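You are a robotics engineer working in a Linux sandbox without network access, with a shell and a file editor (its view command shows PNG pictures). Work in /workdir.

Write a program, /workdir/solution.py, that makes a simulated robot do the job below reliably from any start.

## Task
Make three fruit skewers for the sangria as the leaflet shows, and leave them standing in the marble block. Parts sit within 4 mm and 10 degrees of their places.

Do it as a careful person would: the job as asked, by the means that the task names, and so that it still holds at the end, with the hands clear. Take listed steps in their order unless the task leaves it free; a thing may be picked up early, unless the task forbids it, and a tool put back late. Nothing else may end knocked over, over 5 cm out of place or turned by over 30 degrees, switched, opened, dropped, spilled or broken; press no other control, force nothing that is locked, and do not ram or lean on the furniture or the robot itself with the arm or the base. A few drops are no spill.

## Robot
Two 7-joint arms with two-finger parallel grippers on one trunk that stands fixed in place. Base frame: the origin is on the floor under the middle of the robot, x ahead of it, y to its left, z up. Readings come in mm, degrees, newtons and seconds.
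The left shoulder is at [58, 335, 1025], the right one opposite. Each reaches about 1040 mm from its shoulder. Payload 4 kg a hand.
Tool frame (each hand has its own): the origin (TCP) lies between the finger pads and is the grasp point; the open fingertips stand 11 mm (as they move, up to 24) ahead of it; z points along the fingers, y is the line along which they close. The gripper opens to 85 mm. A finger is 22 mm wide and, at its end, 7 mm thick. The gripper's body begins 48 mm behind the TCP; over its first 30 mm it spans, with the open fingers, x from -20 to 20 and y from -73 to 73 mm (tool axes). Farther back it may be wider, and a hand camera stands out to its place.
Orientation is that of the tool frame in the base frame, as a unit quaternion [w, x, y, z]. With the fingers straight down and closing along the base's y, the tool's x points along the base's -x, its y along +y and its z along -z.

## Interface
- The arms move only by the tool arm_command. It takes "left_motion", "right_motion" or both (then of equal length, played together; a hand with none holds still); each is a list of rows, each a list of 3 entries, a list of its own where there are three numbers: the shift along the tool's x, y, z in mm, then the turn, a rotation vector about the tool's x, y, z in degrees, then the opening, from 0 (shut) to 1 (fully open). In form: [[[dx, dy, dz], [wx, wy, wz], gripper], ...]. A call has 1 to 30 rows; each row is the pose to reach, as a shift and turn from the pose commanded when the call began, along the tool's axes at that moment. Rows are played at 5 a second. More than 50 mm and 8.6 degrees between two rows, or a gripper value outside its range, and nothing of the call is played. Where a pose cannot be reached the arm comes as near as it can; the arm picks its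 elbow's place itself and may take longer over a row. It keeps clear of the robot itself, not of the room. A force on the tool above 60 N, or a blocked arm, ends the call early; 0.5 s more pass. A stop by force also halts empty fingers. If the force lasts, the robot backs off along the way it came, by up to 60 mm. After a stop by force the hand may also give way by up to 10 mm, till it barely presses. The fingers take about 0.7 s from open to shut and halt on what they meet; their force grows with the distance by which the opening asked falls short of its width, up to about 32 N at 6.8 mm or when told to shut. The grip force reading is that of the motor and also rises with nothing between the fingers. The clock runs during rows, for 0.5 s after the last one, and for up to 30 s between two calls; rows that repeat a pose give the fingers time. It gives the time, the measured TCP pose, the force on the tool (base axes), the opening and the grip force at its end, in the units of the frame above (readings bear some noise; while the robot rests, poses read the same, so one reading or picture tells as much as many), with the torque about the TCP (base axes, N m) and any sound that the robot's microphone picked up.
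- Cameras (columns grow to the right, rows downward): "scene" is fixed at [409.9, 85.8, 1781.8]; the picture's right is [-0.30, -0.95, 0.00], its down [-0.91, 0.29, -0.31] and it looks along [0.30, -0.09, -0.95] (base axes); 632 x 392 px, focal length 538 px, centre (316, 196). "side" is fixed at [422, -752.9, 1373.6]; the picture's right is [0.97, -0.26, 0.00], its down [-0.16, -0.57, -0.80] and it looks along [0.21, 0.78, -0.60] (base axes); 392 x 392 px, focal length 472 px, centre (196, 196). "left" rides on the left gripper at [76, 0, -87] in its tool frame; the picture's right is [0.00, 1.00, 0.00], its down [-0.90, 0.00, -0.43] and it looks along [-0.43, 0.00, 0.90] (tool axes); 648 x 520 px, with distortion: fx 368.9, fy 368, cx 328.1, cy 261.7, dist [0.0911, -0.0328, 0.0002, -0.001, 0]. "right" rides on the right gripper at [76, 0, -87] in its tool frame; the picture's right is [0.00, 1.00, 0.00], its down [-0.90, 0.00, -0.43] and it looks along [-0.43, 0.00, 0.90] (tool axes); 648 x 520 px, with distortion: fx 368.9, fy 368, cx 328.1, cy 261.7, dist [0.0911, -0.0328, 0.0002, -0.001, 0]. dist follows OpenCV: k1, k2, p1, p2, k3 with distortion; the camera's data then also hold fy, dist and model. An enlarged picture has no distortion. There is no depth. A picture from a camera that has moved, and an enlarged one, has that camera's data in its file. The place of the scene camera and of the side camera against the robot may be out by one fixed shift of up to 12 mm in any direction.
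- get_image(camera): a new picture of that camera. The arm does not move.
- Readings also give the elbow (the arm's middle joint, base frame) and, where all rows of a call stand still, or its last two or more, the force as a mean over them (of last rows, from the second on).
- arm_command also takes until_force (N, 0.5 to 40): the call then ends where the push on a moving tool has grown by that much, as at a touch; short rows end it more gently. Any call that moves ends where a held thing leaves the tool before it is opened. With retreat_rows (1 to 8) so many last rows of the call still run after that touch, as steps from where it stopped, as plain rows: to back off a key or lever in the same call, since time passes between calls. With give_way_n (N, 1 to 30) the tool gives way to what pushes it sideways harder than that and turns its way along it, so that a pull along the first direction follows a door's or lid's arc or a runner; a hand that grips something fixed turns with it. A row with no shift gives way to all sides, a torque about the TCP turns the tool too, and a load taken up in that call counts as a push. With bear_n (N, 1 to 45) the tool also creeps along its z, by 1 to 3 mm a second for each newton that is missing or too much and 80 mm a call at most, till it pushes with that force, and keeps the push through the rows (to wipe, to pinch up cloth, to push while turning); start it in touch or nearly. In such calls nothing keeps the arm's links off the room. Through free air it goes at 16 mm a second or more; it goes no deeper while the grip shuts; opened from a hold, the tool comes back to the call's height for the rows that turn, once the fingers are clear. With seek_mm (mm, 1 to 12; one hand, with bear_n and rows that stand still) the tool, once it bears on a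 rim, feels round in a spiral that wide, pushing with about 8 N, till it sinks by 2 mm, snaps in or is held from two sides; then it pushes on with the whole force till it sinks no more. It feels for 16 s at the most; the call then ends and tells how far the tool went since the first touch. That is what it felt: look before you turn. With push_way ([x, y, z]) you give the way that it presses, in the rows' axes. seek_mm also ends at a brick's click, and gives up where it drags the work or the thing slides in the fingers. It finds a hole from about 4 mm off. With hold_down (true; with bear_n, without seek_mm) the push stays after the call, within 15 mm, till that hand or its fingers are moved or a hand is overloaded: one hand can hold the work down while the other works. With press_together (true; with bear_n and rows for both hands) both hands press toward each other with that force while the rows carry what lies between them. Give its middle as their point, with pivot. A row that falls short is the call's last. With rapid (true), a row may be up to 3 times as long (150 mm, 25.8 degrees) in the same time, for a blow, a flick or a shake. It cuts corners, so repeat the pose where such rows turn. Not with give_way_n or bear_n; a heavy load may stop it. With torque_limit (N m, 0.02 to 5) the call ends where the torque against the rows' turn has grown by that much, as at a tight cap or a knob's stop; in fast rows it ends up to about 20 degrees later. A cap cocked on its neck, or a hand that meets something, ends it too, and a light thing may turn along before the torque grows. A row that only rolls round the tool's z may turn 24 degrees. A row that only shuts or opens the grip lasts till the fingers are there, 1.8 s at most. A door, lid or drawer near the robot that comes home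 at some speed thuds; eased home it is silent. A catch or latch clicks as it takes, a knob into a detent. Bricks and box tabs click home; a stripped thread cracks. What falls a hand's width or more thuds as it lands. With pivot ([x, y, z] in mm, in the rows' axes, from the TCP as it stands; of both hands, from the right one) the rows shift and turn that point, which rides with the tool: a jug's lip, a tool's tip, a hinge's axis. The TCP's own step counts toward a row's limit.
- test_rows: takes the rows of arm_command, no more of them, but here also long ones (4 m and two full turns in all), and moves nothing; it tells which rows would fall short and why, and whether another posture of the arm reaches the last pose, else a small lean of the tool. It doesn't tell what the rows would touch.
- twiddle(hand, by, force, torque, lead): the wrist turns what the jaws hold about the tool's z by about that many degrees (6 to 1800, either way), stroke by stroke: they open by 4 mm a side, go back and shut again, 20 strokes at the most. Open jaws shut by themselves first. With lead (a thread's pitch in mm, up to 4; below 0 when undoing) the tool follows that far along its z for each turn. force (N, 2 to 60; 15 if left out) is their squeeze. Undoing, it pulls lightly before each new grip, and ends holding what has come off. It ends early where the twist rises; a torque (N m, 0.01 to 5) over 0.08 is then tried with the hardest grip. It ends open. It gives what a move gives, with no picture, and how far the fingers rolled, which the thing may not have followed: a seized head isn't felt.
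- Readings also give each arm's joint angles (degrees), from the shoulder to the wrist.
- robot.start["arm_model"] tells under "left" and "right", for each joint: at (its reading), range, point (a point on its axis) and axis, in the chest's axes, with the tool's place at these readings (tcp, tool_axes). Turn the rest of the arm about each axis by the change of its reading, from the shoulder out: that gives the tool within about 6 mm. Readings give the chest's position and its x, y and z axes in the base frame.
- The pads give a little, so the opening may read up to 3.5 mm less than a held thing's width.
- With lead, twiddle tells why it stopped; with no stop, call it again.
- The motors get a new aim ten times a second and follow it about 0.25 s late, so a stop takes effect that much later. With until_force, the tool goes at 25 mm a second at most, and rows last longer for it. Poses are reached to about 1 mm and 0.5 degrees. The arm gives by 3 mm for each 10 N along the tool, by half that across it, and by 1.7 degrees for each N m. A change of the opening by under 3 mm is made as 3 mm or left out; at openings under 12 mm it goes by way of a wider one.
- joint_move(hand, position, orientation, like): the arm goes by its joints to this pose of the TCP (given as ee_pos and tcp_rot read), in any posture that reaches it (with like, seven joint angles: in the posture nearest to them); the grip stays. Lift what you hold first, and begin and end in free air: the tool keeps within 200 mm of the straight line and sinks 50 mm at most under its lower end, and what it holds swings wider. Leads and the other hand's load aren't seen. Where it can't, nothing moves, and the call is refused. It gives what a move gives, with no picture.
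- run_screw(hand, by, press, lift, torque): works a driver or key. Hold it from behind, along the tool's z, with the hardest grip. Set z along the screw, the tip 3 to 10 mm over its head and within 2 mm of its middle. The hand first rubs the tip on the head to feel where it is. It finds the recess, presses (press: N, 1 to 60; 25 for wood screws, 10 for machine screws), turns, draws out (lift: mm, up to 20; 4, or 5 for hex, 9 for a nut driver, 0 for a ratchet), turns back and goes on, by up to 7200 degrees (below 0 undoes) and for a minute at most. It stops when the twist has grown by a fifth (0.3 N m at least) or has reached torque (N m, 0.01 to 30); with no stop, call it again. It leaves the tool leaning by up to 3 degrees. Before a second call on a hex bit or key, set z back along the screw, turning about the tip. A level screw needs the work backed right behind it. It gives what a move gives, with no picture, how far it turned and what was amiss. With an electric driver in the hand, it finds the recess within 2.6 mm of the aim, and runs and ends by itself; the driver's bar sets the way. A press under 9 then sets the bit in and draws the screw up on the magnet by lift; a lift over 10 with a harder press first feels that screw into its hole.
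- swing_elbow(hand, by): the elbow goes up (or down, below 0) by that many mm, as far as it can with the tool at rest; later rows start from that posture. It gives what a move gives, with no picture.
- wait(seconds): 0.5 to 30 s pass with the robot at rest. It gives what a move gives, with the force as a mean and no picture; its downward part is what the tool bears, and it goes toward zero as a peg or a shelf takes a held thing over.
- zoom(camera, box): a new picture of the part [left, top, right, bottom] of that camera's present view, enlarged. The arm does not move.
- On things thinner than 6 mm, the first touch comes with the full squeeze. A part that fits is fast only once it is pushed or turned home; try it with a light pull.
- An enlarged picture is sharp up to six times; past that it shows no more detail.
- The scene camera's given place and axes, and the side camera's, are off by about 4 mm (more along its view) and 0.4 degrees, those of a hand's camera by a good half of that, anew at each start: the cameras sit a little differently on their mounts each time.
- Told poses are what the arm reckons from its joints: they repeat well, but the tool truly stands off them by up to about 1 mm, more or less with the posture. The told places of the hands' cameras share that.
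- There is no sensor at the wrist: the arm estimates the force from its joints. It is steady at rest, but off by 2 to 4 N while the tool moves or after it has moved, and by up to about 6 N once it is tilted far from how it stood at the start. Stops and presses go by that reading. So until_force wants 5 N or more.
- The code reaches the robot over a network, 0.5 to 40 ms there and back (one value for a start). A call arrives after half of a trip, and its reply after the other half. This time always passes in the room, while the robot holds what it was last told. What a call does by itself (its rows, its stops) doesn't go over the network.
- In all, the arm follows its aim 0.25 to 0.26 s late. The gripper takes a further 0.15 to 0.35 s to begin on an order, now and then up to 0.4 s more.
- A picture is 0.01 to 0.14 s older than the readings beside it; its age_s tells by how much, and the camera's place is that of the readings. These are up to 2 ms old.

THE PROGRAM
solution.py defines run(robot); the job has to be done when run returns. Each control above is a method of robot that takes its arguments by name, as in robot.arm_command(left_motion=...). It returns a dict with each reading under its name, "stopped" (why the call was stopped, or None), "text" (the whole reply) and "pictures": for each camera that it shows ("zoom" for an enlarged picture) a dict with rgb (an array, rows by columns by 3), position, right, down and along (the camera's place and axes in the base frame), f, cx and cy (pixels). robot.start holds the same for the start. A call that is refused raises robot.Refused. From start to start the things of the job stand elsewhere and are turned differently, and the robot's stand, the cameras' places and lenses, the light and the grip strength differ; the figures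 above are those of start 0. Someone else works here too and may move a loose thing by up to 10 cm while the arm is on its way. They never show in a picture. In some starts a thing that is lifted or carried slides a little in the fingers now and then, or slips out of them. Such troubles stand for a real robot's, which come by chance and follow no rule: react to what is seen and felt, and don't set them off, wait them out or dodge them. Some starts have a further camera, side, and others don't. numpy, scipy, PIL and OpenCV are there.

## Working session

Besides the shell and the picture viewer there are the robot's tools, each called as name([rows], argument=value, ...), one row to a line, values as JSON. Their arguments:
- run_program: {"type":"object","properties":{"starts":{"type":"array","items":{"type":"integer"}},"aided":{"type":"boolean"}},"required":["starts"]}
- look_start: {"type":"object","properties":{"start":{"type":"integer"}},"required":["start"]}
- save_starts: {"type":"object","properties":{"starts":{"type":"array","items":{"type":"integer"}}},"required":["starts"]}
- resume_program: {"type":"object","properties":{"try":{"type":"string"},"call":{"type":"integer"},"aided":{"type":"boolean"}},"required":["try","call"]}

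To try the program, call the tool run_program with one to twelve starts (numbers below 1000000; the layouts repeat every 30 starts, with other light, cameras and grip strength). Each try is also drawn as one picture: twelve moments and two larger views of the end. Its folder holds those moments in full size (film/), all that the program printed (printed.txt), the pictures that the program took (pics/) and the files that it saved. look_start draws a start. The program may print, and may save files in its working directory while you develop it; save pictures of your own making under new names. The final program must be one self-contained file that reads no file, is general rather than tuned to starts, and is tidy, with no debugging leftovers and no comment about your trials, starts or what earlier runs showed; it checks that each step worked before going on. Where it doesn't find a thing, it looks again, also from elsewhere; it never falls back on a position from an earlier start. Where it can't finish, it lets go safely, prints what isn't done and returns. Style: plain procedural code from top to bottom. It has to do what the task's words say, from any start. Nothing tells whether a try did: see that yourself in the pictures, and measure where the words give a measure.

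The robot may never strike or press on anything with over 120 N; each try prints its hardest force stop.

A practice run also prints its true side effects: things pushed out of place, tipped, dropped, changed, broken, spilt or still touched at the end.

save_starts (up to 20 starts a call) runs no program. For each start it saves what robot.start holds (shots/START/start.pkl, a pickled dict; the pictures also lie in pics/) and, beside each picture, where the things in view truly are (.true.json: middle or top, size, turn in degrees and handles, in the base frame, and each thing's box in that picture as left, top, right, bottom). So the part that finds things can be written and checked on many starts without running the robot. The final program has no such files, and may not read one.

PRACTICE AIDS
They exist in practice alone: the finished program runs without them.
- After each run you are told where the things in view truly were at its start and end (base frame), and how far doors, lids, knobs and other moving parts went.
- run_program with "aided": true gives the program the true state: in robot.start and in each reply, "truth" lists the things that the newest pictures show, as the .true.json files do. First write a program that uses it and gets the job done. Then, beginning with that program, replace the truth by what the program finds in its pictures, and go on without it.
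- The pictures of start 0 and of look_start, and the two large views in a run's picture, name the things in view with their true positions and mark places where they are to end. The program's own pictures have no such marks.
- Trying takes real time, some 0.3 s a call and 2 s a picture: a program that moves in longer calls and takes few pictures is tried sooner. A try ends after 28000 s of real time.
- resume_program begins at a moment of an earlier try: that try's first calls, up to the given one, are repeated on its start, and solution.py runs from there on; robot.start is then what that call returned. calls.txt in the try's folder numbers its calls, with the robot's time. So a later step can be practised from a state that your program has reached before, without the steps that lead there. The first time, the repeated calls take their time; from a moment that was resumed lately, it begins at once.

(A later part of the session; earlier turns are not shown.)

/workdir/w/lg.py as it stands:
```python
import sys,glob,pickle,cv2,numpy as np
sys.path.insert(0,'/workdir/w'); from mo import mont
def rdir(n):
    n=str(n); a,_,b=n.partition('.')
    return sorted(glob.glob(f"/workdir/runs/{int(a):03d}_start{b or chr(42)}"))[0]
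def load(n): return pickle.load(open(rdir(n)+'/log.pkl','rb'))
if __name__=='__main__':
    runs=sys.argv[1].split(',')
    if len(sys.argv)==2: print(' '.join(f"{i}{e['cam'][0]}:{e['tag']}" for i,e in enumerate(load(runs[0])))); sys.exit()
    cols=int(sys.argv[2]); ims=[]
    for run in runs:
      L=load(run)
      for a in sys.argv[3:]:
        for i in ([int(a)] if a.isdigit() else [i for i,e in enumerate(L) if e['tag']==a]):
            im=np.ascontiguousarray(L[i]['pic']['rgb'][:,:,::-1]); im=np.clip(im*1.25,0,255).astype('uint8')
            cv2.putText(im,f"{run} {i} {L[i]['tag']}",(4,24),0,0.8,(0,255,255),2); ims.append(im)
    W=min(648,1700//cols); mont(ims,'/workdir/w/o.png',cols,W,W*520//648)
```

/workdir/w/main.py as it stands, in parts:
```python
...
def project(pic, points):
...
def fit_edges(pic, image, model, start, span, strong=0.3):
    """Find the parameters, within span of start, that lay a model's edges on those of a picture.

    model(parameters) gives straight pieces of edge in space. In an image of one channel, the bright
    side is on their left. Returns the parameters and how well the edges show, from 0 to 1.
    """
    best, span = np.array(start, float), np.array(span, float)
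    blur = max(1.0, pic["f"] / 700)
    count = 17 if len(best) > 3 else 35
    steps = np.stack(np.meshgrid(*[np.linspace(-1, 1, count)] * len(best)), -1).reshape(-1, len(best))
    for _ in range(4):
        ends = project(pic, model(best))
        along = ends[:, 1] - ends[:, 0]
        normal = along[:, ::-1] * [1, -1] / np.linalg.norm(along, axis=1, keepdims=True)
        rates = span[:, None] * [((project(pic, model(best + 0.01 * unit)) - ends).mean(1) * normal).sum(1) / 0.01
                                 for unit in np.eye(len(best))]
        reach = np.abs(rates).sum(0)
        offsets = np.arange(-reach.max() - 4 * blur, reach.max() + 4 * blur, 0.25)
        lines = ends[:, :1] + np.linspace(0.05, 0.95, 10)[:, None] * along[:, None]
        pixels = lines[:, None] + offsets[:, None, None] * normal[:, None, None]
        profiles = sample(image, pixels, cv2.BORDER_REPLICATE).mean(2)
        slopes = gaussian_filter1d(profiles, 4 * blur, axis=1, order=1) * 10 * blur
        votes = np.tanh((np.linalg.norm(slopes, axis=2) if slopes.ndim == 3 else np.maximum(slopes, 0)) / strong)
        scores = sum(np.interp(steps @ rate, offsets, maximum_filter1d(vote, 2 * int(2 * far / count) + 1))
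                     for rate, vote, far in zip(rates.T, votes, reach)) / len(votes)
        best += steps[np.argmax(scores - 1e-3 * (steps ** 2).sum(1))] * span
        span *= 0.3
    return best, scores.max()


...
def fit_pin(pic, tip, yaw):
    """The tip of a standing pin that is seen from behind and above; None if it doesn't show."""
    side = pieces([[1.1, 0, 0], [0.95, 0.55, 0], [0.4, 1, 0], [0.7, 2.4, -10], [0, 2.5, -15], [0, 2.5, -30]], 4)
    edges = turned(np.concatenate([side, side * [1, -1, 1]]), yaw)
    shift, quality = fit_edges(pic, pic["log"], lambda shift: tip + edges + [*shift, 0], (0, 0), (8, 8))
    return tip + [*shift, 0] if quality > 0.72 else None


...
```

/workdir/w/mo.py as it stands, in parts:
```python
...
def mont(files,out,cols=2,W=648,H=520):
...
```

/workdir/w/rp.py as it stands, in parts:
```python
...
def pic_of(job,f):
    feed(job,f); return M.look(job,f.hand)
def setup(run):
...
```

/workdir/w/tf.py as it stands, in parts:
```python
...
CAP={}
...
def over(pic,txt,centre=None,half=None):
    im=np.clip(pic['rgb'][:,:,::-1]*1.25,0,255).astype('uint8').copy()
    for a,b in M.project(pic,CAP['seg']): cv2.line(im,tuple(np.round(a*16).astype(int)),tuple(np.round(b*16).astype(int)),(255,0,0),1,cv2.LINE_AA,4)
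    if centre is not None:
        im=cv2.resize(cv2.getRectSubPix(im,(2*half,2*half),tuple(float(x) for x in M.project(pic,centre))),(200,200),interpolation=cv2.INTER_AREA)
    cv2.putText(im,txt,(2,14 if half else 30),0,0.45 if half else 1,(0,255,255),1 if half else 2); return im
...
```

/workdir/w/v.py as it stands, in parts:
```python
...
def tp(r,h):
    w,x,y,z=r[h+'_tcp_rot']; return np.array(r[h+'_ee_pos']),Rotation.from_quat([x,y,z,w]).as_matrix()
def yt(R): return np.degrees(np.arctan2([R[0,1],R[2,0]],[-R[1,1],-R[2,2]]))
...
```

```bash
cd /workdir/w; for f in rp.py s.py v.py p.py j.py tf.py; do echo "=== $f"; cat $f; done; ls ../runs; ls ../shots
```

```text
=== rp.py
"""replay helpers: build a job from a log and feed recorded pictures to main.py's functions"""
from v import *
import main as M
from types import SimpleNamespace as Record
KIND={'bamboo skewer':'skewer','orange wheel':'orange','melon ball':'melon','lemon wheel':'lemon','cored strawberry':'strawberry'}
class Fake:
    def __init__(s,start): s.start=start; s.pic=None
    def get_image(s,camera): return {'pictures':{camera:s.pic}}
    def zoom(s,camera,box): return {'pictures':{'zoom':s.pic}}
def frames(run):
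    """(tag, hand, pic, last reply, truth, zoom)"""
    L=load(run)
    if 'cam' in L[0]:
        n=int(rdir(run).split('start')[1]); start=pickle.load(open(f'/workdir/shots/{n}/start.pkl','rb'))
        return start,[Record(n=i,tag=e['tag'],hand=e['cam'],pic=e['pic'],last=e['last'],truth=e['truth'],zoom=e['pic'].get('dist') is None) for i,e in enumerate(L) if e['cam'] in('left','right')]
    out=[]; last=L[0]['r']
    for e in L:
        if e['t']!='call': continue
        if e['name'] in('get_image','zoom'):
            out.append(Record(n=e['n'],tag='/'.join(x for x in e['stack'] if x not in('g','add_part','call','look')),hand=e['kw']['camera'],pic=list(e['r']['pictures'].values())[0],last=last,truth=e['r'].get('truth'),zoom=e['name']=='zoom'))
        else: last=e['r']
    return L[0]['r'],out
def feed(job,f):
    job.reply=f.last; job.robot.pic=dict(f.pic,rgb=rgb(f.pic)); job.hand=f.hand
def pic_of(job,f):
    feed(job,f); return M.look(job,f.hand)
def setup(run):
    start,F=frames(run)
    job=Record(robot=Fake(start),reply=start,stacks=[[],[],[]],things=[],blocks={},load=None,failed=[],ground=np.full(M.MAP_SIZE,740,np.float32))
    job.cameras={h:M.told_camera(job,h) for h in M.SIDE}
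    for h in M.SIDE:
        f=[f for f in F if f.hand==h and not f.zoom][0]; feed(job,f); M.calibrate(job,h)
        M.raise_map(job.ground,M.find_board(pic_of(job,f)),749)
        for f in [f for f in F if f.hand==h and not f.zoom and abs(f.last[h+'_ee_pos'][1])<5 and f.last[h+'_ee_pos'][2]>920][:1]:
            b=job.blocks[h]=M.find_block(pic_of(job,f)); M.raise_map(job.ground,b.top+M.turned(M.rectangle(72,236),b.yaw),778)
    for h in M.SIDE: job.blocks.setdefault(h,Record(top=np.array([0,0,778.]),yaw=0))
    return job,F
def truths(f):
    out=[]
    for t in f.truth:
        k=KIND.get(t['name'])
        if not k: continue
        c=np.array(t['centre'],float); y=t.get('yaw',t.get('turn',0))
        if k=='skewer' and c[2]<790: y+=180; c=c-52.5*M.heading(y)
        out.append(Record(kind=k,at=c,yaw=y,raw=t))
    return out
=== s.py
"""summary of a run: fit qualities, aim errors, slides"""
from h import *
import collections,glob
def summary(run):
    L=load(run); Q=collections.defaultdict(list); n=0; cnt=collections.Counter(); notes=[]
    for e in L:
        if e['t']=='call':
            n=e['n']
            if 'seek_mm' in e['kw']: notes.append(f'seek@{n}')
            if e['name']=='joint_move': cnt['joint_move']+=1
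            s=e['r'].get('stopped') or ''
            if s and 'as was asked' not in s: notes.append(f'{n}:{s[:70]}')
            if 'out of reach' in e['r']['text']: notes.append(f'reach@{n}')
            if 'thud' in e['r']['text']: notes.append(f'thud@{n}')
        if e['t']=='refused': notes.append('REFUSED '+e['why'][:80])
        if e['t']=='fn':
            cnt[e['name']]+=1
            if e['name']=='fit_edges': Q[e['by']].append(e['out'][1])
            if e['name'] in('fit_pin','find_tip','fit_bore','fit_handle','fit_block') and e['out'] is None: notes.append(f"{e['name']}-None@{n}")
            if e['name']=='in_place' and not e['out']: notes.append(f'notinplace@{n}')
    print(run,'calls',n,'minq',{k:round(float(min(v)),2) for k,v in Q.items()},{k:cnt[k] for k in('pick','scan','aim_at_socket','aim_at_pin','fit_bore','joint_move')}); print('   ',' '.join(notes)); history(run,3)
if __name__=='__main__':
    for r in sys.argv[1].split(','):
        if '.' in r: summary(r)
        else:
            for d in sorted(glob.glob(f'/workdir/runs/{int(r):03d}_start*')): summary(r+'.'+d.split('start')[1])
=== v.py
"""v.py RUN.START [from to] : trace"""
import sys; sys.path.insert(0,'/workdir/w')
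from lg import *
from scipy.spatial.transform import Rotation
np.set_printoptions(suppress=True,precision=1,linewidth=220)
def tp(r,h):
    w,x,y,z=r[h+'_tcp_rot']; return np.array(r[h+'_ee_pos']),Rotation.from_quat([x,y,z,w]).as_matrix()
def yt(R): return np.degrees(np.arctan2([R[0,1],R[2,0]],[-R[1,1],-R[2,2]]))
def short(o):
    if isinstance(o,np.ndarray): return str(o)
    if isinstance(o,(float,np.floating)): return f'{o:.2f}'
    if isinstance(o,(tuple,list)): return '('+', '.join(short(x) for x in o)+')'
    if isinstance(o,dict): return '{'+', '.join(k+':'+short(v) for k,v in o.items())+'}'
    if hasattr(o,'__dict__'): return short(vars(o))
    return str(o)
def rgb(p): return cv2.imdecode(p['rgb'],1) if p['rgb'].ndim<3 else p['rgb']
def trace(L,a=0,b=10**9,only=None):
    n=0
    for e in L:
        if e['t']=='call': n=e['n']
        if not a<=n<=b: continue
        if e['t']=='call':
            if only: continue
            r=e['r']; st='/'.join(x for x in e['stack'] if x not in('g','command','add_part','call'))
            if e['name'] in('get_image','zoom'): print(n,st,e['name'],e['kw'].get('camera')); continue
            h='left' if 'left_motion' in e['kw'] or e['kw'].get('hand')=='left' else 'right'
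            t,R=tp(r,h); rows=e['kw'].get(h+'_motion',[])
            print(n,f"{r['time']:.0f}s",st,h[0],len(rows),t,yt(R),'op',r[h+'_opening'],'F',np.array(r[h+'_ft_force']),(r['stopped'] or '')[:48])
        elif e['t']=='fn':
            if only and e['name'] not in only: continue
            print('   ',n,e['name'],'<',e['by'],short(e['args']),'->',short(e['out']),short(e['load']) if e['load'] else '', short({h:(c.place,c.gains*100) for h,c in e['cams'].items()}) if e.get('cams') else '')
        elif e['t']=='refused': print('REFUSED',e['name'],e['why'])
if __name__=='__main__':
    L=load(sys.argv[1]); a=int(sys.argv[2]) if len(sys.argv)>2 else 0; b=int(sys.argv[3]) if len(sys.argv)>3 else 10**9
    trace(L,a,b,sys.argv[4].split(',') if len(sys.argv)>4 else None)
=== p.py
"""p.py cols RUN.START:call ... : montage"""
from v import *
cols=int(sys.argv[1]); ims=[]; cache={}
for a in sys.argv[2:]:
    run,ns=a.split(':')
    if run not in cache: cache={run:load(run)}
    for n in ns.split(','):
        e=[e for e in cache[run] if e['t']=='call' and e['n']==int(n)][0]
        p=list(e['r']['pictures'].values())[0]; im=np.clip(rgb(p)[:,:,::-1]*1.25,0,255).astype('uint8').copy()
        cv2.putText(im,f"{run}:{n}",(4,24),0,0.8,(0,255,255),2); ims.append(im)
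W=min(648,1500//cols); mont(ims,'/workdir/w/o.png',cols,W,W*520//648)
=== j.py
from v import *
import collections,glob
np.set_printoptions(precision=0)
D=collections.defaultdict(list)
for r in sys.argv[1].split(','):
  for d in sorted(glob.glob(f'/workdir/runs/{int(r):03d}_start*')):
    L=load(r+'.'+d.split('start')[1]); rng=np.array([j['range'] for j in L[0]['r']['arm_model']['left']['joints']]) if 'joints' in L[0]['r']['arm_model']['left'] else None
    for e in L:
        if e['t']=='call' and e['name']=='arm_command':
            h='left' if 'left_motion' in e['kw'] else 'right'
            st=[s for s in e['stack'] if s not in('g','command','add_part','call')]
            D[h,st[0]].append(e['r'][h+'_joint angles'])
print(rng.T if rng is not None else L[0]['r']['arm_model']['left'])
for k,v in sorted(D.items()): print(k,len(v),np.min(v,0),np.max(v,0))
=== tf.py
from rp import *
np.set_printoptions(precision=1)
CAP={}
_fe=M.fit_edges
def fe(pic,image,model,start,span,strong=0.3):
    o=_fe(pic,image,model,start,span,strong); CAP['seg']=model(o[0]); CAP['q']=o[1]; return o
M.fit_edges=fe
def over(pic,txt,centre=None,half=None):
    im=np.clip(pic['rgb'][:,:,::-1]*1.25,0,255).astype('uint8').copy()
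    for a,b in M.project(pic,CAP['seg']): cv2.line(im,tuple(np.round(a*16).astype(int)),tuple(np.round(b*16).astype(int)),(255,0,0),1,cv2.LINE_AA,4)
    if centre is not None:
        im=cv2.resize(cv2.getRectSubPix(im,(2*half,2*half),tuple(float(x) for x in M.project(pic,centre))),(200,200),interpolation=cv2.INTER_AREA)
    cv2.putText(im,txt,(2,14 if half else 30),0,0.45 if half else 1,(0,255,255),1 if half else 2); return im
def setup2(run):
    if run=='6.0':
        fb=M.find_block; M.find_block=lambda pic:Record(top=np.array([0,0,778.]),yaw=0)
        try: return setup(run)
        finally: M.find_block=fb
    return setup(run)
if __name__=='__main__':
  ims=[]
  for run in sys.argv[2].split(','):
    job,F=setup2(run)
    for f in F:
        if not f.zoom and sys.argv[1]!='handle': continue
        T=truths(f); feed(job,f); t,R=M.pose(job,f.hand); yaw,tilt=yt(R)
        if sys.argv[1]=='handle' and tilt>60 and 12<f.last[f.hand+'_opening']<18 and f.zoom==(len(sys.argv)>3):
            sk=min([x for x in T if x.kind=='skewer'],key=lambda x:np.linalg.norm(x.at-t)); foot=sk.at-[0,0,82.5]
            pic=pic_of(job,f); g=M.fit_handle(pic,foot+[1,0,3],yaw,(4,2,20) if foot[2]>778 else (0.1,2,20),foot[2]<=778)
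            print(run,f.n,f.tag[-14:],foot[2],None if g is None else g-foot,round(CAP['q'],2)); ims.append(over(pic,f'{run}:{f.n}',foot+[0,0,35],int(pic['f']/130*25)))
        if sys.argv[1]=='pin' and 35<tilt<45 and t[2]>930:
            sks=[x for x in T if x.kind=='skewer' and x.at[2]>830]
            if not sks: continue
            sk=min(sks,key=lambda x:M.apart(x.at,t)); tip=sk.at+[0,0,82.5]
            if M.apart(tip,t)<25: continue
            pic=pic_of(job,f); g=M.fit_pin(pic,tip+[2,-2,0],yaw)
            print(run,f.n,f.tag[-14:],round(M.apart(tip,t)),None if g is None else g-tip,round(CAP['q'],2)); ims.append(over(pic,f'{run}:{f.n}',tip,int(pic['f']/130*9)))
  if sys.argv[1]=='pin': mont(ims[:48],'o.png',8,200,200)
  else: mont(ims[:24],'o.png',8,200,200)
002_start0
003_start0
004_start0
005_start0
006_start0
007_start1
007_start2
007_start3
007_start4
007_start5
007_start6
008_start2
009_start2
010_start2
011_start2
012_start0
012_start1
012_start5
012_start6
0
1
10
11
12
13
14
15
16
17
18
19
2
3
4
5
6
7
8
9
```

```bash
cd /workdir/w; cat > jj.py <<'EOF'
from v import *
np.set_printoptions(precision=0)
L=load(sys.argv[1]); a=int(sys.argv[2]); b=int(sys.argv[3]); prev=None
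for e in L:
    if e['t']=='call' and e['name'] in('arm_command','joint_move') and a<=e['n']<=b:
        h='left' if 'left_motion' in e['kw'] or e['kw'].get('hand')=='left' else 'right'
        st='/'.join(s for s in e['stack'] if s not in('g','command','add_part','call','move'))
        t,R=tp(e['r'],h); q=np.array(e['r'][h+'_joint angles'])
        if prev is None or np.abs(q-prev).max()>12: print(e['n'],h[0],st,t,yt(R),q); prev=q
EOF
timeout 100 python3 jj.py 12.5 0 260; python3 - <<'EOF'
import pickle
s=pickle.load(open('/workdir/shots/0/start.pkl','rb'))
print(s['arm_model'])
EOF
```

```text
1 r park/travel [ 560. -330. 1000.] [40. 20.] [-19.  20. -13.  95. -13.  53.  54.]
2 l survey/travel [ 630.  275. 1000.] [-0. 25.] [ -4.  23. -16.  93.  16.  40. -19.]
5 l survey/travel [640.  -0. 960.] [-0. 26.] [ 31.  39.  -9.  73.  28.  51. -52.]
7 l survey/use/park/travel [ 559.  331. 1000.] [-40.  20.] [-39.  25. -42.  94.   4.  51.  39.]
8 r survey/travel [ 630. -274. 1000.] [ 0. 26.] [14. 22. 10. 94. -2. 39. -4.]
11 r survey/travel [640.  -1. 959.] [ 0. 26.] [ 45.  39.  16.  73.   6.  48. -37.]
13 r pick/reach_for/travel [686.  46. 822.] [-92. -22.] [  26.   64.    9.   46.  -32.   65. -102.]
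22 r stand_skewer/travel [605. -27. 860.] [-7. 68.] [  95.   81.   73.  112.   24.   -9. -109.]
24 r stand_skewer [696.  81. 861.] [-7. 68.] [  81.   77.   62.   81.   26.   13. -103.]
35 r in_place/travel [667.  85. 859.] [-7. 55.] [ 75.  63.  46.  81.  27.  19. -91.]
37 r pick/reach_for/use/park/travel [ 560. -329. 1001.] [40. 20.] [-49.  32. -63.  94.  22.  54.  24.]
38 l pick/reach_for/travel [626. -10. 822.] [ 88. -22.] [ 21.  54.  -1.  66. -25.  54. -96.]
47 l stand_skewer/travel [612.  49. 857.] [-6. 68.] [ 90.  86.  78. 124.  16. -40. -97.]
49 l stand_skewer [685.   4. 855.] [-6. 68.] [ 83.  84.  76. 107.  19. -29. -98.]
60 l in_place/travel [658.   6. 856.] [-6. 55.] [ 78.  64.  63. 107.  36. -20. -93.]
62 l pick/reach_for/use/park/travel [ 559.  330. 1002.] [-40.  20.] [ 35.  30.  68.  97. 130. -70. -95.]
63 l pick/reach_for/use/park [ 560.  330. 1000.] [-40.  20.] [ -9.  19.  -0.  96. -19.  53.  59.]
64 r pick/reach_for/travel [565.  50. 822.] [-76. -22.] [  15.   55.  -24.   70.   -2.   52. -102.]
73 r stand_skewer/travel [605. -26. 859.] [-7. 68.] [  71.   56.   27.  111.  112.   41. -174.]
75 r stand_skewer [677. -75. 861.] [-6. 68.] [  50.   54.   14.  108.  125.   48. -171.]
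82 r stand_skewer/lower [734. -82. 812.] [-7. 68.] [  36.   62.    1.   98.  130.   54. -164.]
86 r in_place/travel [649. -72. 858.] [-7. 55.] [  39.   46.   -3.  107.  112.   42. -148.]
88 r pick/reach_for/use/park/travel [ 560. -331. 1000.] [40. 20.] [   3.   19.   18.   96.  154.  -56. -114.]
89 r pick/reach_for/use/park [ 560. -330. 1000.] [40. 20.] [ -8.  19.   1.  95. -19.  54.  59.]
90 r pick/reach_for/travel [ 596. -223.  828.] [50. 40.] [-34.  49. -41. 113. -51.   6. 110.]
99 r thread_fruit/travel [649.  86. 814.] [-7. 40.] [ 24.  70. -56.  73. -79. -72.  74.]
100 r thread_fruit [651.  85. 959.] [-6. 40.] [ 23.  59. -61.  67. -90. -78.  88.]
104 r thread_fruit/aim_at_pin [763.  72. 958.] [-6. 40.] [ 24.  67. -61.  43. -89. -74. 107.]
112 r thread_fruit/let_go [729.  76. 894.] [-6. 40.] [ 22.  67. -57.  57. -87. -71.  94.]
113 r in_place/travel [667.  85. 858.] [-6. 55.] [ 27.  67. -49.  79. -68. -76.  62.]
116 r pick/reach_for/travel [ 756. -195.  960.] [44. 42.] [ -31.   85. -111.   78.  -88.  -70.  175.]
118 r in_place/travel [658.   7. 858.] [-7. 55.] [  10.   89.  -88.   93.  -38. -105.   77.]
120 r survey/use/park/travel [ 559. -331. 1000.] [40. 20.] [ -45.   76. -122.   94. -102. -100.  164.]
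121 r survey/use/park [ 560. -330. 1000.] [40. 20.] [ -9.  19.   0.  96. -19.  53.  59.]
123 l survey/travel [ 630.  275. 1000.] [-0. 26.] [18. 22. 15. 94. -6. 39. -1.]
125 l survey/travel [640.  -0. 958.] [ 0. 26.] [ 47.  40.  20.  73.   2.  48. -35.]
127 l survey/use/park/travel [ 560.  330. 1001.] [-40.  20.] [-12.  19.  -3.  96. -18.  53.  58.]
129 r survey/travel [ 630. -274. 1001.] [ 0. 26.] [18. 22. 15. 94. -6. 39. -1.]
131 r survey/travel [640.  -0. 959.] [ 0. 25.] [ 48.  40.  22.  73.  -0.  48. -33.]
133 r pick/reach_for/travel [ 681. -322.  828.] [50. 40.] [-44.  60. -50.  92.  12.  23.  60.]
143 r thread_fruit/travel [642.   8. 813.] [-7. 40.] [ 77.  68.  67.  91. -64.  28.  -4.]
144 r thread_fruit [642.  10. 958.] [-7. 40.] [ 80.  59.  79.  85. -52.  44. -10.]
148 r thread_fruit/aim_at_pin [756.  -4. 957.] [-6. 40.] [ 62.  64.  75.  64. -53.  50. -11.]
157 r in_place/travel [657.   6. 858.] [-6. 55.] [ 82.  69.  66.  97. -69.  10.  -2.]
159 r pick/reach_for/travel [ 769. -229.  828.] [50. 40.] [-28.  66. -50.  74.  20.  29.  46.]
168 r thread_fruit/travel [ 633. -228.  814.] [50. 40.] [-36.  56. -47. 106.  20.   8.  43.]
169 r thread_fruit/travel [633. -70. 816.] [-7. 40.] [ 65.  53.  45. 103. -55.   7.   4.]
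170 r thread_fruit [632. -68. 958.] [-7. 40.] [ 76.  46.  68.  97. -42.  29.  -6.]
174 r thread_fruit/aim_at_pin [746. -81. 958.] [-6. 40.] [ 59.  53.  62.  77. -44.  37.  -4.]
178 r thread_fruit/lower [747. -82. 850.] [-7. 40.] [ 56.  60.  54.  82. -51.  24.   0.]
183 r in_place/travel [649. -70. 858.] [-6. 55.] [ 67.  52.  40. 109. -53. -15.  -0.]
185 r pick/reach_for/use/park/travel [ 559. -330. 1000.] [40. 20.] [-26.  21. -23.  95.  -8.  51.  50.]
186 l pick/reach_for/travel [600. 319. 831.] [-50.  40.] [-42.  48. -34. 108. -41.  20. 108.]
188 l pick/reach_for/travel [684. 314. 830.] [-70.  40.] [-30.  57. -25.  75. -26.  50. 103.]
198 l thread_fruit/travel [648.  86. 817.] [-7. 40.] [  0.  56. -48. 105. -68. -48.  69.]
199 l thread_fruit [648.  85. 959.] [-7. 40.] [ -5.  42. -57.  98. -94. -48.  94.]
203 l thread_fruit/aim_at_pin [762.  73. 955.] [-6. 40.] [ -1.  53. -54.  75. -99. -50. 112.]
207 l thread_fruit/lower [761.  72. 860.] [-7. 40.] [  1.  59. -48.  81. -86. -43.  99.]
212 l in_place/travel [666.  82. 869.] [-7. 55.] [ -0.  56. -50. 111. -49. -60.  55.]
214 l pick/reach_for/travel [640. 272. 830.] [-50.  40.] [-36.  51. -39. 102. -22.  16.  84.]
224 l thread_fruit/travel [639.   7. 816.] [-7. 40.] [ 20.  51. -29.  98. -78. -39.  65.]
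225 l thread_fruit [640.   9. 960.] [-6. 40.] [  14.   39.  -39.   91. -106.  -45.   95.]
229 l thread_fruit/aim_at_pin [752.  -5. 956.] [-6. 40.] [  14.   51.  -40.   68. -110.  -48.  113.]
233 l thread_fruit/lower [753.  -6. 861.] [-6. 40.] [  16.   57.  -33.   74. -100.  -40.  100.]
238 l in_place/travel [657.   6. 868.] [-6. 55.] [ 21.  50. -31. 104. -58. -51.  47.]
240 l pick/reach_for/travel [762. 211. 831.] [-50.  40.] [-21.  59. -35.  77.  -9.  26.  65.]
249 l thread_fruit/travel [629. 210. 818.] [-50.  40.] [-32.  53. -43. 106.  -8.   7.  68.]
250 l thread_fruit/travel [631. -71. 816.] [-7. 40.] [  40.   51.   -8.   88. -101.  -30.   74.]
251 l thread_fruit [630. -68. 958.] [-7. 40.] [  33.   40.  -21.   82. -118.  -43.   99.]
255 l thread_fruit/aim_at_pin [744. -83. 956.] [-6. 40.] [  29.   53.  -24.   57. -123.  -48.  118.]
260 l thread_fruit/lower [743. -84. 855.] [-6. 40.] [  31.   59.  -18.   64. -116.  -38.  105.]
{'left': {'at': [-18.6, 22.43, -61.53, 85.63, 19.72, 83.63, 136.68], 'range': [[-175.0, 175.0], [-126.0, 126.0], [-175.0, 175.0], [2.0, 145.0], [-175.0, 175.0], [-117.0, 117.0], [-175.0, 175.0]], 'point': [[60.0, 330.0, -128.4], [58.3, 335.1, 0.0], [132.3, 366.7, 194.5], [204.5, 387.8, 391.1], [351.3, 241.3, 370.1], [427.9, 168.9, 358.3], [427.7, 168.8, 190.9]], 'axis': [[0.0, 0.0, -1.0], [-0.3189, 0.9478, 0.0], [0.3617, 0.1217, 0.9243], [0.6181, 0.7109, -0.3355], [0.7235, -0.6814, -0.1109], [0.6856, 0.728, -0.0002], [0.0, -0.0002, -1.0]], 'slides': [False, False, False, False, False, False, False], 'tcp': [427.7, 168.8, 48.8], 'tool_axes': [[-1.0, -0.0007, 0.0], [-0.0007, 1.0, -0.0002], [0.0, -0.0002, -1.0]]}, 'right': {'at': [-32.72, 32.84, -70.69, 87.37, 31.18, 81.85, 140.46], 'range': [[-175.0, 175.0], [-126.0, 126.0], [-175.0, 175.0], [2.0,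 145.0], [-175.0, 175.0], [-117.0, 117.0], [-175.0, 175.0]], 'point': [[60.0, -330.0, -128.4], [57.1, -334.5, 0.0], [149.6, -401.6, 176.8], [242.5, -458.7, 356.8], [398.7, -323.0, 330.7], [479.5, -256.1, 315.8], [479.6, -256.0, 148.4]], 'axis': [[0.0, 0.0, 1.0], [0.5405, 0.8413, 0.0], [-0.4563, 0.2931, -0.8402], [-0.4883, 0.7068, 0.5118], [-0.764, -0.6297, 0.1406], [-0.6361, 0.7716, -0.0008], [-0.0015, -0.0001, 1.0]], 'slides': [False, False, False, False, False, False, False], 'tcp': [479.8, -256.0, 6.3], 'tool_axes': [[-1.0, 0.0006, -0.0015], [0.0006, 1.0, 0.0001], [0.0015, 0.0001, -1.0]]}}
```

```bash
cd /workdir/w; timeout 100 python3 v.py 12.1 55 75 | cut -c1-220; timeout 100 python3 jj.py 12.1 0 130; cat ../runs/012_start1/printed.txt
```

```text
55 stand_skewer/handle_is_in/look zoom right
    55 fit_edges < fit_handle ((0, 0, 0), (0.10, 2, 16), 0.70) -> ([-0.   0.1  8.2], 0.75)  
    55 fit_handle < handle_is_in ([748.7 -26.3 777. ], 1.30, (0.10, 2, 16)) -> [748.7 -26.2 785.1]  
    55 handle_is_in < stand_skewer ([749.3 -26.5 776.7], 1.30) -> False (skewer, [-43.5   0.1  39.4]) 
56 stand_skewer/aim_at_socket/look zoom right
    56 fit_edges < fit_handle ((0, 0, 0), (4, 2, 20), 0.70) -> ([-0.3  0.   0.5], 0.75)  
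    56 fit_handle < aim_at_socket ([748.7 -26.3 785. ], 1.30, (4, 2, 20)) -> [748.5 -26.2 785.4]  
    56 fit_edges < aim_at_socket ((0, 0), (5, 5)) -> ([-0.3  0.2], 0.87)  
    56 aim_at_socket < stand_skewer ([749.3 -26.5 776.7], 1.30) -> [749.  -26.3 776.7] (skewer, [-43.2   0.1  39. ]) 
57 95s stand_skewer/lower/move r 2 [729.7 -27.6 835.3] [ 1.2 68. ] op 16.0 F [ 1.5 -0.5  0.2] 
    57 lower < stand_skewer (right, [729.  -26.7 835.4]) -> 835.30 (skewer, [-43.2   0.1  39. ]) 
58 99s stand_skewer/lower/move r 15 [729.4 -26.8 810.6] [ 1.6 68.1] op 16.0 F [ 1.8 -0.8  0.9] stopped in row 15 (right hand): the force on the
    58 lower < stand_skewer (right, [729.  -26.7 805.4], 815.41) -> 810.60 (skewer, [-43.2   0.1  39. ]) 
    58 handle_is_in < stand_skewer ([749.  -26.3 776.7], 1.30) -> True (skewer, [-43.2   0.1  39. ]) 
59 100s stand_skewer/let_go/move r 1 [729.3 -26.7 810.6] [ 1.  68.1] op 16.0 F [ 1.8 -1.2  0.9] 
60 101s stand_skewer/let_go/set_opening r 2 [729.1 -26.3 811. ] [ 1.1 68. ] op 29.5 F [ 1.9  0.  -1.5] 
61 102s stand_skewer/let_go/move r 4 [677.9 -27.9 841.5] [ 1.7 67.6] op 29.5 F [ 1.  -1.  -1.5] 
62 104s in_place/travel/move r 3 [643.  -28.6 857.8] [ 1.  55.5] op 29.5 F [ 0.6 -0.4 -0.5] 
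63 in_place/look get_image right
    63 in_place < add_part (skewer, 1) -> True  
    63 choose_grasp < reach_for (skewer) -> {thing:{kind:skewer, at:[689.  63. 740.], yaw:265.50}, hand:right, angles:[-94.5 -22. ], position:[687.3  41.2 767.2], opening:30}  
64 105s pick/reach_for/travel/move r 3 [644.4 -29.7 960.1] [ 1.  55.3] op 29.5 F [ 2.8 -0.3 -0.9] 
65 108s pick/reach_for/travel/move r 17 [668.9  12.5 958.9] [-56.    9.5] op 29.5 F [-0.8  1.3  0.6] 
66 109s recover/recover/move r 1 [668.2  12.2 958.8] [-56.    9.4] op 29.5 F [0.5 0.9 0.4] 
67 112s in_place/travel/move r 11 [ 645.3 -106.2  857.6] [ 1.2 54.8] op 29.5 F [ 2.9 -1.1 -0.7] 
68 in_place/look get_image right
    68 in_place < add_part (skewer, 2) -> False  
69 116s survey/use/park/travel/move r 7 [ 560.3 -331.5 1001. ] [40.2 20.4] op 29.5 F [2.6 1.2 0.9] 
70 120s survey/use/park r 0 [ 559.8 -329.8 1000.4] [40.1 20. ] op 29.5 F [ 0.9  0.5 -0.6] 
71 121s survey/set_opening l 2 [560.2 329.6 999.9] [-40.   19.9] op 85.3 F [ 0.9 -1.7  0.1] 
72 124s survey/travel/move l 8 [ 630.1  274.8 1000.3] [ 0.  25.7] op 85.3 F [1.3 0.3 1.7] 
73 survey/look get_image left
74 126s survey/travel/move l 9 [640.1   0.5 959.1] [-0.2 25.5] op 85.3 F [ 3.2 -1.6 -0.7] 
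75 survey/look get_image left
    75 fit_edges < fit_block ((750.00, -25.00, 778.00, 0.00), (10, 10, 8, 3)) -> ([752.  -25.4 778.    1.4], 0.77)  
    75 fit_block < find_block () -> {top:[752.  -25.4 778. ], yaw:1.39}  
1 r park/travel [ 560. -330. 1000.] [40. 20.] [-27.  21. -25.  95.  -7.  52.  49.]
2 l survey/travel [ 630.  275. 1000.] [-0. 26.] [19. 22. 17. 94. -7. 39. -0.]
5 l survey/travel [640.  -0. 958.] [-0. 25.] [ 49.  40.  23.  73.  -1.  48. -32.]
7 l survey/use/park/travel [ 559.  330. 1001.] [-40.  20.] [ -9.  19.   1.  96. -19.  54.  59.]
8 r survey/travel [ 630. -274. 1001.] [-0. 26.] [  7.  22.   0.  94.   5.  39. -11.]
11 r survey/travel [640.  -1. 960.] [-0. 25.] [ 40.  39.   6.  73.  14.  49. -43.]
13 r pick/reach_for/use/park/travel [ 561. -330. 1000.] [40. 20.] [-25.  21. -22.  95.  -9.  52.  50.]
14 l pick/reach_for/travel [626.   7. 822.] [ 85. -22.] [ 32.  56.  27.  67. -50.  65. -78.]
23 l stand_skewer/travel [598.  10. 860.] [ 1. 68.] [ 94.  77.  68. 115.  -4. -15. -76.]
25 l stand_skewer [674.  51. 864.] [ 1. 68.] [ 81.  75.  67. 110.  -1. -22. -73.]
36 l in_place/travel [645.  50. 859.] [ 1. 55.] [ 76.  59.  56. 109.  14. -12. -70.]
38 l pick/reach_for/use/park/travel [ 560.  330. 1000.] [-40.  20.] [-54.  41. -78.  94.  37.  60.  12.]
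39 l pick/reach_for/use/park [ 560.  330. 1000.] [-40.  20.] [ -9.  19.   1.  95. -19.  54.  59.]
40 r pick/reach_for/travel [589.   7. 822.] [-89. -22.] [ 28.  50.  10.  77. -37.  52. -88.]
49 r stand_skewer/travel [595. -69. 858.] [ 1. 68.] [ 91.  81.  73. 125.   8. -32. -89.]
51 r stand_skewer [671. -28. 857.] [ 1. 68.] [ 84.  80.  72. 109.  12. -23. -89.]
62 r in_place/travel [643. -29. 858.] [ 1. 56.] [ 78.  62.  60. 109.  24. -14. -83.]
64 r pick/reach_for/travel [644. -30. 960.] [ 1. 55.] [ 77.  45.  56. 106.  31.  -1. -76.]
65 r pick/reach_for/travel [669.  12. 959.] [-56.   9.] [ 34.  70.  20.   2.  -9. 108. -86.]
67 r in_place/travel [ 645. -106.  858.] [ 1. 55.] [ 68.  55.  54. 118.  12. -24. -60.]
69 r survey/use/park/travel [ 560. -332. 1001.] [40. 20.] [-54.  40. -77.  94.  35.  59.  14.]
70 r survey/use/park [ 560. -330. 1000.] [40. 20.] [ -8.  19.   1.  95. -20.  54.  60.]
72 l survey/travel [ 630.  275. 1000.] [ 0. 26.] [18. 22. 16. 94. -6. 39. -1.]
74 l survey/travel [640.   0. 959.] [-0. 26.] [ 47.  39.  21.  74.   1.  48. -34.]
76 l survey/use/park/travel [ 558.  330. 1001.] [-40.  20.] [-11.  19.  -2.  96. -18.  53.  58.]
78 r survey/travel [ 630. -275. 1000.] [-0. 26.] [19. 22. 17. 95. -6. 39. -1.]
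80 r survey/travel [640.  -0. 960.] [-0. 26.] [ 48.  39.  21.  73.   1.  48. -34.]
82 r pick/reach_for/use/park/travel [ 560. -330. 1002.] [40. 20.] [-11.  19.  -2.  95. -18.  54.  59.]
83 l pick/reach_for/travel [688.  46. 900.] [-94. -10.] [ 28.  71.  -2.  11.  12. 102.  67.]
84 l pick/reach_for/travel [688.  45. 821.] [-94. -10.] [28. 71. -2. 25. 11. 88. 64.]
86 l pick/reach_for/use/park/travel [688.  46. 901.] [-94. -10.] [ 28.  71.  -2.  10.  11. 102.  67.]
87 l pick/reach_for/use/park/travel [ 560.  330. 1001.] [-40.  20.] [-12.  19.  -3.  95. -18.  53.  58.]
88 r pick/reach_for/travel [686.  42. 900.] [-95. -16.] [  33.   62.   30.   36.  -41.   81. -109.]
92 r pick/reach_for/lower [683.  44. 774.] [-94. -16.] [  34.   69.   27.   44.  -43.   67. -102.]
98 r stand_skewer/travel [683.  42. 900.] [-94. -16.] [  32.   62.   28.   35.  -39.   81. -109.]
99 r stand_skewer/travel [595. -68. 900.] [ 1. 74.] [ 93.  82.  75. 127.   1. -33. -83.]
102 r stand_skewer [ 673. -107.  854.] [ 2. 74.] [ 80.  89.  74. 119.  -0. -41. -86.]
111 r stand_skewer/let_go/set_opening [ 732. -107.  808.] [ 1. 74.] [ 73.  95.  72. 107.  -4. -36. -86.]
113 r in_place/travel [ 645. -108.  859.] [ 1. 55.] [ 74.  62.  65. 118.  30. -29. -84.]
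115 r pick/reach_for/travel [ 582. -250.  828.] [50. 40.] [ 30.  58.  66. 117.  79. -82. -45.]
124 r thread_fruit/travel [625.  48. 815.] [ 1. 40.] [  50.   50.    6.   91.   70.   24. -107.]
125 r thread_fruit [623.  49. 959.] [ 1. 40.] [ 42.  37.  -7.  84.  53.  40. -81.]
129 r thread_fruit/aim_at_pin [739.  51. 957.] [ 1. 40.] [ 33.  49. -12.  62.  48.  45. -64.]
Setback with the skewer for socket 3: the arm fell short of a pose.
Setback with the orange for socket 2: the orange slipped out of the fingers.
Setback with the strawberry for socket 3: the strawberry slipped out of the fingers.
Skewer 1: done
Skewer 2: done
Skewer 3: done
calls 509 real 533
```

```bash
cd /workdir; python3 - <<'EOF'
import json,glob
for f in sorted(glob.glob('shots/3/*.true.json')+glob.glob('shots/3/*/*.true.json'))[:4]:
    d=json.load(open(f)); print(f)
    if 'scene' in f:
        for t in (d if isinstance(d,list) else d.get('things',d)): print(t)
EOF
ls shots/3 shots/3/pics runs/012_start1 runs/012_start1/film
```

```text
shots/3/pics/000_left.true.json
shots/3/pics/000_right.true.json
shots/3/pics/000_scene.true.json
{'name': 'marble block', 'centre': [782.0, -14.0, 759.0], 'size': [236.0, 72.0, 38.0], 'yaw': -88.0, 'tilt': 0, 'foot_top_z': [740.0, 778.0], 'box': [350, 112, 464, 218]}
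{'name': 'bamboo skewer', 'centre': [572.0, -17.0, 748.0], 'size': [16.0, 16.0, 165.0], 'yaw': 103.0, 'tilt': 90, 'foot_top_z': [740.0, 756.0], 'box': [296, 213, 369, 262]}
{'name': 'orange wheel', 'centre': [763.0, -233.0, 755.0], 'size': [51.0, 54.0, 12.0], 'yaw': 39.0, 'tilt': 0, 'foot_top_z': [749.0, 761.0], 'box': [467, 234, 496, 262]}
{'name': 'melon ball', 'centre': [605.0, 326.0, 761.0], 'size': [29.0, 31.0, 25.0], 'yaw': 157.0, 'tilt': 0, 'foot_top_z': [749.0, 774.0], 'box': [219, 103, 234, 118]}
{'name': 'lemon wheel', 'centre': [777.0, 330.0, 755.0], 'size': [42.0, 44.0, 12.0], 'yaw': -14.0, 'tilt': 0, 'foot_top_z': [749.0, 761.0], 'box': [275, 47, 296, 68]}
{'name': 'cored strawberry', 'centre': [589.0, -323.0, 764.0], 'size': [32.0, 34.0, 31.0], 'yaw': -111.0, 'tilt': 0, 'foot_top_z': [749.0, 780.0], 'box': [448, 338, 467, 355]}
{'name': 'bamboo skewer', 'centre': [635.0, -43.0, 748.0], 'size': [16.0, 16.0, 165.0], 'yaw': -92.0, 'tilt': 90, 'foot_top_z': [740.0, 756.0], 'box': [336, 196, 398, 259]}
{'name': 'orange wheel', 'centre': [588.0, -227.0, 755.0], 'size': [51.0, 54.0, 12.0], 'yaw': -12.0, 'tilt': 0, 'foot_top_z': [749.0, 761.0], 'box': [403, 296, 433, 326]}
{'name': 'melon ball', 'centre': [689.0, 329.0, 761.0], 'size': [29.0, 31.0, 25.0], 'yaw': -37.0, 'tilt': 0, 'foot_top_z': [749.0, 774.0], 'box': [248, 76, 263, 91]}
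{'name': 'lemon wheel', 'centre': [693.0, 231.0, 755.0], 'size': [42.0, 44.0, 12.0], 'yaw': -80.0, 'tilt': 0, 'foot_top_z': [749.0, 761.0], 'box': [279, 103, 300, 125]}
{'name': 'cored strawberry', 'centre': [610.0, 233.0, 764.0], 'size': [32.0, 34.0, 31.0], 'yaw': 137.0, 'tilt': 0, 'foot_top_z': [749.0, 780.0], 'box': [251, 131, 268, 148]}
{'name': 'bamboo skewer', 'centre': [711.0, 48.0, 748.0], 'size': [16.0, 16.0, 165.0], 'yaw': 91.0, 'tilt': 90, 'foot_top_z': [740.0, 756.0], 'box': [327, 139, 388, 196]}
{'name': 'orange wheel', 'centre': [674.0, -325.0, 755.0], 'size': [51.0, 54.0, 12.0], 'yaw': -27.0, 'tilt': 0, 'foot_top_z': [749.0, 761.0], 'box': [472, 300, 503, 330]}
{'name': 'melon ball', 'centre': [779.0, 237.0, 761.0], 'size': [29.0, 31.0, 25.0], 'yaw': 109.0, 'tilt': 0, 'foot_top_z': [749.0, 774.0], 'box': [310, 76, 324, 92]}
{'name': 'lemon wheel', 'centre': [678.0, -234.0, 755.0], 'size': [42.0, 44.0, 12.0], 'yaw': 77.0, 'tilt': 0, 'foot_top_z': [749.0, 761.0], 'box': [441, 268, 465, 291]}
{'name': 'cored strawberry', 'centre': [759.0, -334.0, 764.0], 'size': [32.0, 34.0, 31.0], 'yaw': -116.0, 'tilt': 0, 'foot_top_z': [749.0, 780.0], 'box': [511, 278, 530, 296]}
shots/3/pics/000_side.true.json
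runs/012_start1:
calls.txt
film
film.png
log.pkl
pics
printed.txt
solution.py

runs/012_start1/film:
00_0s.png
01_47s.png
02_74s.png
03_116s.png
04_150s.png
05_212s.png
06_265s.png
07_365s.png
08_451s.png
09_624s.png
10_730s.png
11_821s.png

shots/3:
pics
start.pkl

shots/3/pics:
000_left.json
000_left.png
000_left.true.json
000_right.json
000_right.png
000_right.true.json
000_scene.json
000_scene.png
000_scene.true.json
000_side.json
000_side.png
000_side.true.json
```

View /workdir/start0/pics/000_scene.png

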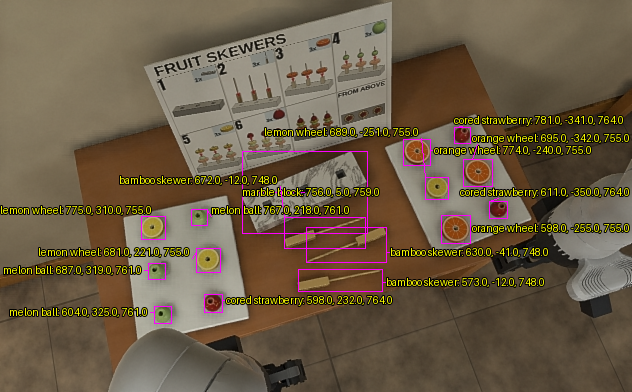

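```bash
cd /workdir/w; python3 - <<'EOF'
s=open('main.py').read()
def rep(a,b):
    global s
    assert s.count(a)==1,(s.count(a),a)
    s=s.replace(a,b)
rep('''    for _ in range(4):
        ends = project(pic, model(best))''','''    for scale in (1, 1, 0.3, 0.09, 0.03):
        ends = project(pic, model(best))''')
rep('''        rates = span[:, None] * [((project(pic, model(best + 0.01 * unit)) - ends).mean(1) * normal).sum(1) / 0.01
                                 for unit in np.eye(len(best))]
''','''        nudged = [project(pic, model(best + 0.01 * unit)) - ends for unit in np.eye(len(best))]
        rates = scale * span[:, None] * (np.mean(nudged, axis=2) * normal).sum(2) / 0.01
''')
rep('''        best += steps[np.argmax(scores - 1e-3 * (steps ** 2).sum(1))] * span
        span *= 0.3
    return best, scores.max()
''','''        tried = best + scale * span * steps
        scores[(np.abs(tried - start) > 1.2 * span).any(1)] = 0
        best = tried[np.argmax(scores - 1e-3 * (steps ** 2).sum(1))]
    return best, scores.max()
''')
rep("(0, 0), (8, 8))","(0, 0), (11, 11))")
open('main.py','w').write(s)
EOF
cat > tq.py <<'EOF'
"""replay every logged fit with the present code: compare with what was logged"""
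from rp import *
import collections
np.set_printoptions(precision=1)
Q={}
_fe=M.fit_edges
def fe(*a,**k):
    o=_fe(*a,**k); Q['q']=o[1]; return o
M.fit_edges=fe
for run in sys.argv[1].split(','):
    job,F=setup(run); L=load(run); FF={f.n:f for f in F}; n=0; lastq=None; D=collections.defaultdict(list)
    for e in L:
        if e['t']=='call': n=e['n']
        if e['t']!='fn': continue
        if e['name']=='fit_edges': lastq=e['out'][1]
        if e['name'] in sys.argv[2].split(','):
            f=FF[max(k for k in FF if k<=n)]; pic=pic_of(job,f)
            a=e['args']
            if e['name']=='fit_handle' and a[2][0]<1: a=a+[True]
            o=getattr(M,e['name'])(pic,*a)
            d=None if o is None or e['out'] is None else o-e['out']
            D[e['name']].append(Q['q'])
            if d is None or np.abs(d).max()>0.7: print(run,n,e['name'],'old',e['out'],round(lastq,2),'new',o,round(Q['q'],2),'start',[x for x in a if isinstance(x,np.ndarray)][0])
    print(run,{k:np.round(100*np.sort(v)[:4]) for k,v in D.items()})
EOF
timeout 500 python3 tq.py 12.0,12.1,12.5,12.6,11.2 fit_pin,fit_handle,fit_bore
```

```text
12.0 {'fit_handle': array([72., 72., 72., 73.]), 'fit_pin': array([80., 81., 82., 89.]), 'fit_bore': array([64., 65., 67., 68.])}
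12.1 239 fit_pin old None 0.37 new [744.8  56.2 923. ] 0.84 start [749.8  52.2 923. ]
12.1 325 fit_pin old None 0.36 new None 0.35 start [749.8  52.2 923. ]
12.1 355 fit_pin old None 0.36 new None 0.31 start [751.5 -25.8 923. ]
12.1 357 fit_pin old [746.6 -22.  923. ] 0.95 new None 0.34 start [751.5 -25.8 923. ]
12.1 {'fit_handle': array([75., 75., 77., 80.]), 'fit_pin': array([31., 34., 35., 76.]), 'fit_bore': array([63., 64., 64., 65.])}
12.5 26 fit_handle old [778.   72.  797.2] 0.78 new [777.2  72.1 798.4] 0.67 start [772.4  72.6 801.3]
12.5 {'fit_handle': array([67., 68., 71., 77.]), 'fit_pin': array([81., 82., 85., 87.]), 'fit_bore': array([67., 69., 69., 69.])}
12.6 {'fit_handle': array([74., 74., 75., 75.]), 'fit_pin': array([83., 84., 84., 87.]), 'fit_bore': array([68., 68., 70., 70.])}
11.2 {'fit_handle': array([71., 75., 76., 79.]), 'fit_pin': array([82., 83., 85., 88.]), 'fit_bore': array([66., 70., 70., 70.])}
```

```bash
cd /workdir/w; cat > tp.py <<'EOF'
from tf import *
run=sys.argv[1]; job,F=setup(run); L=load(run); FF={f.n:f for f in F}; n=0; ims=[]
for e in L:
    if e['t']=='call': n=e['n']
    if e['t']=='fn' and e['name']=='fit_pin' and n in map(int,sys.argv[2].split(',')):
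        f=FF[n]; pic=pic_of(job,f); o=M.fit_pin(pic,*e['args']); ims.append(over(pic,f'{n} {CAP["q"]:.2f}'))
mont(ims,'o.png',2,648,520)
EOF
timeout 200 python3 tp.py 12.1 239,325,355,357
```

```text
(no output)
```

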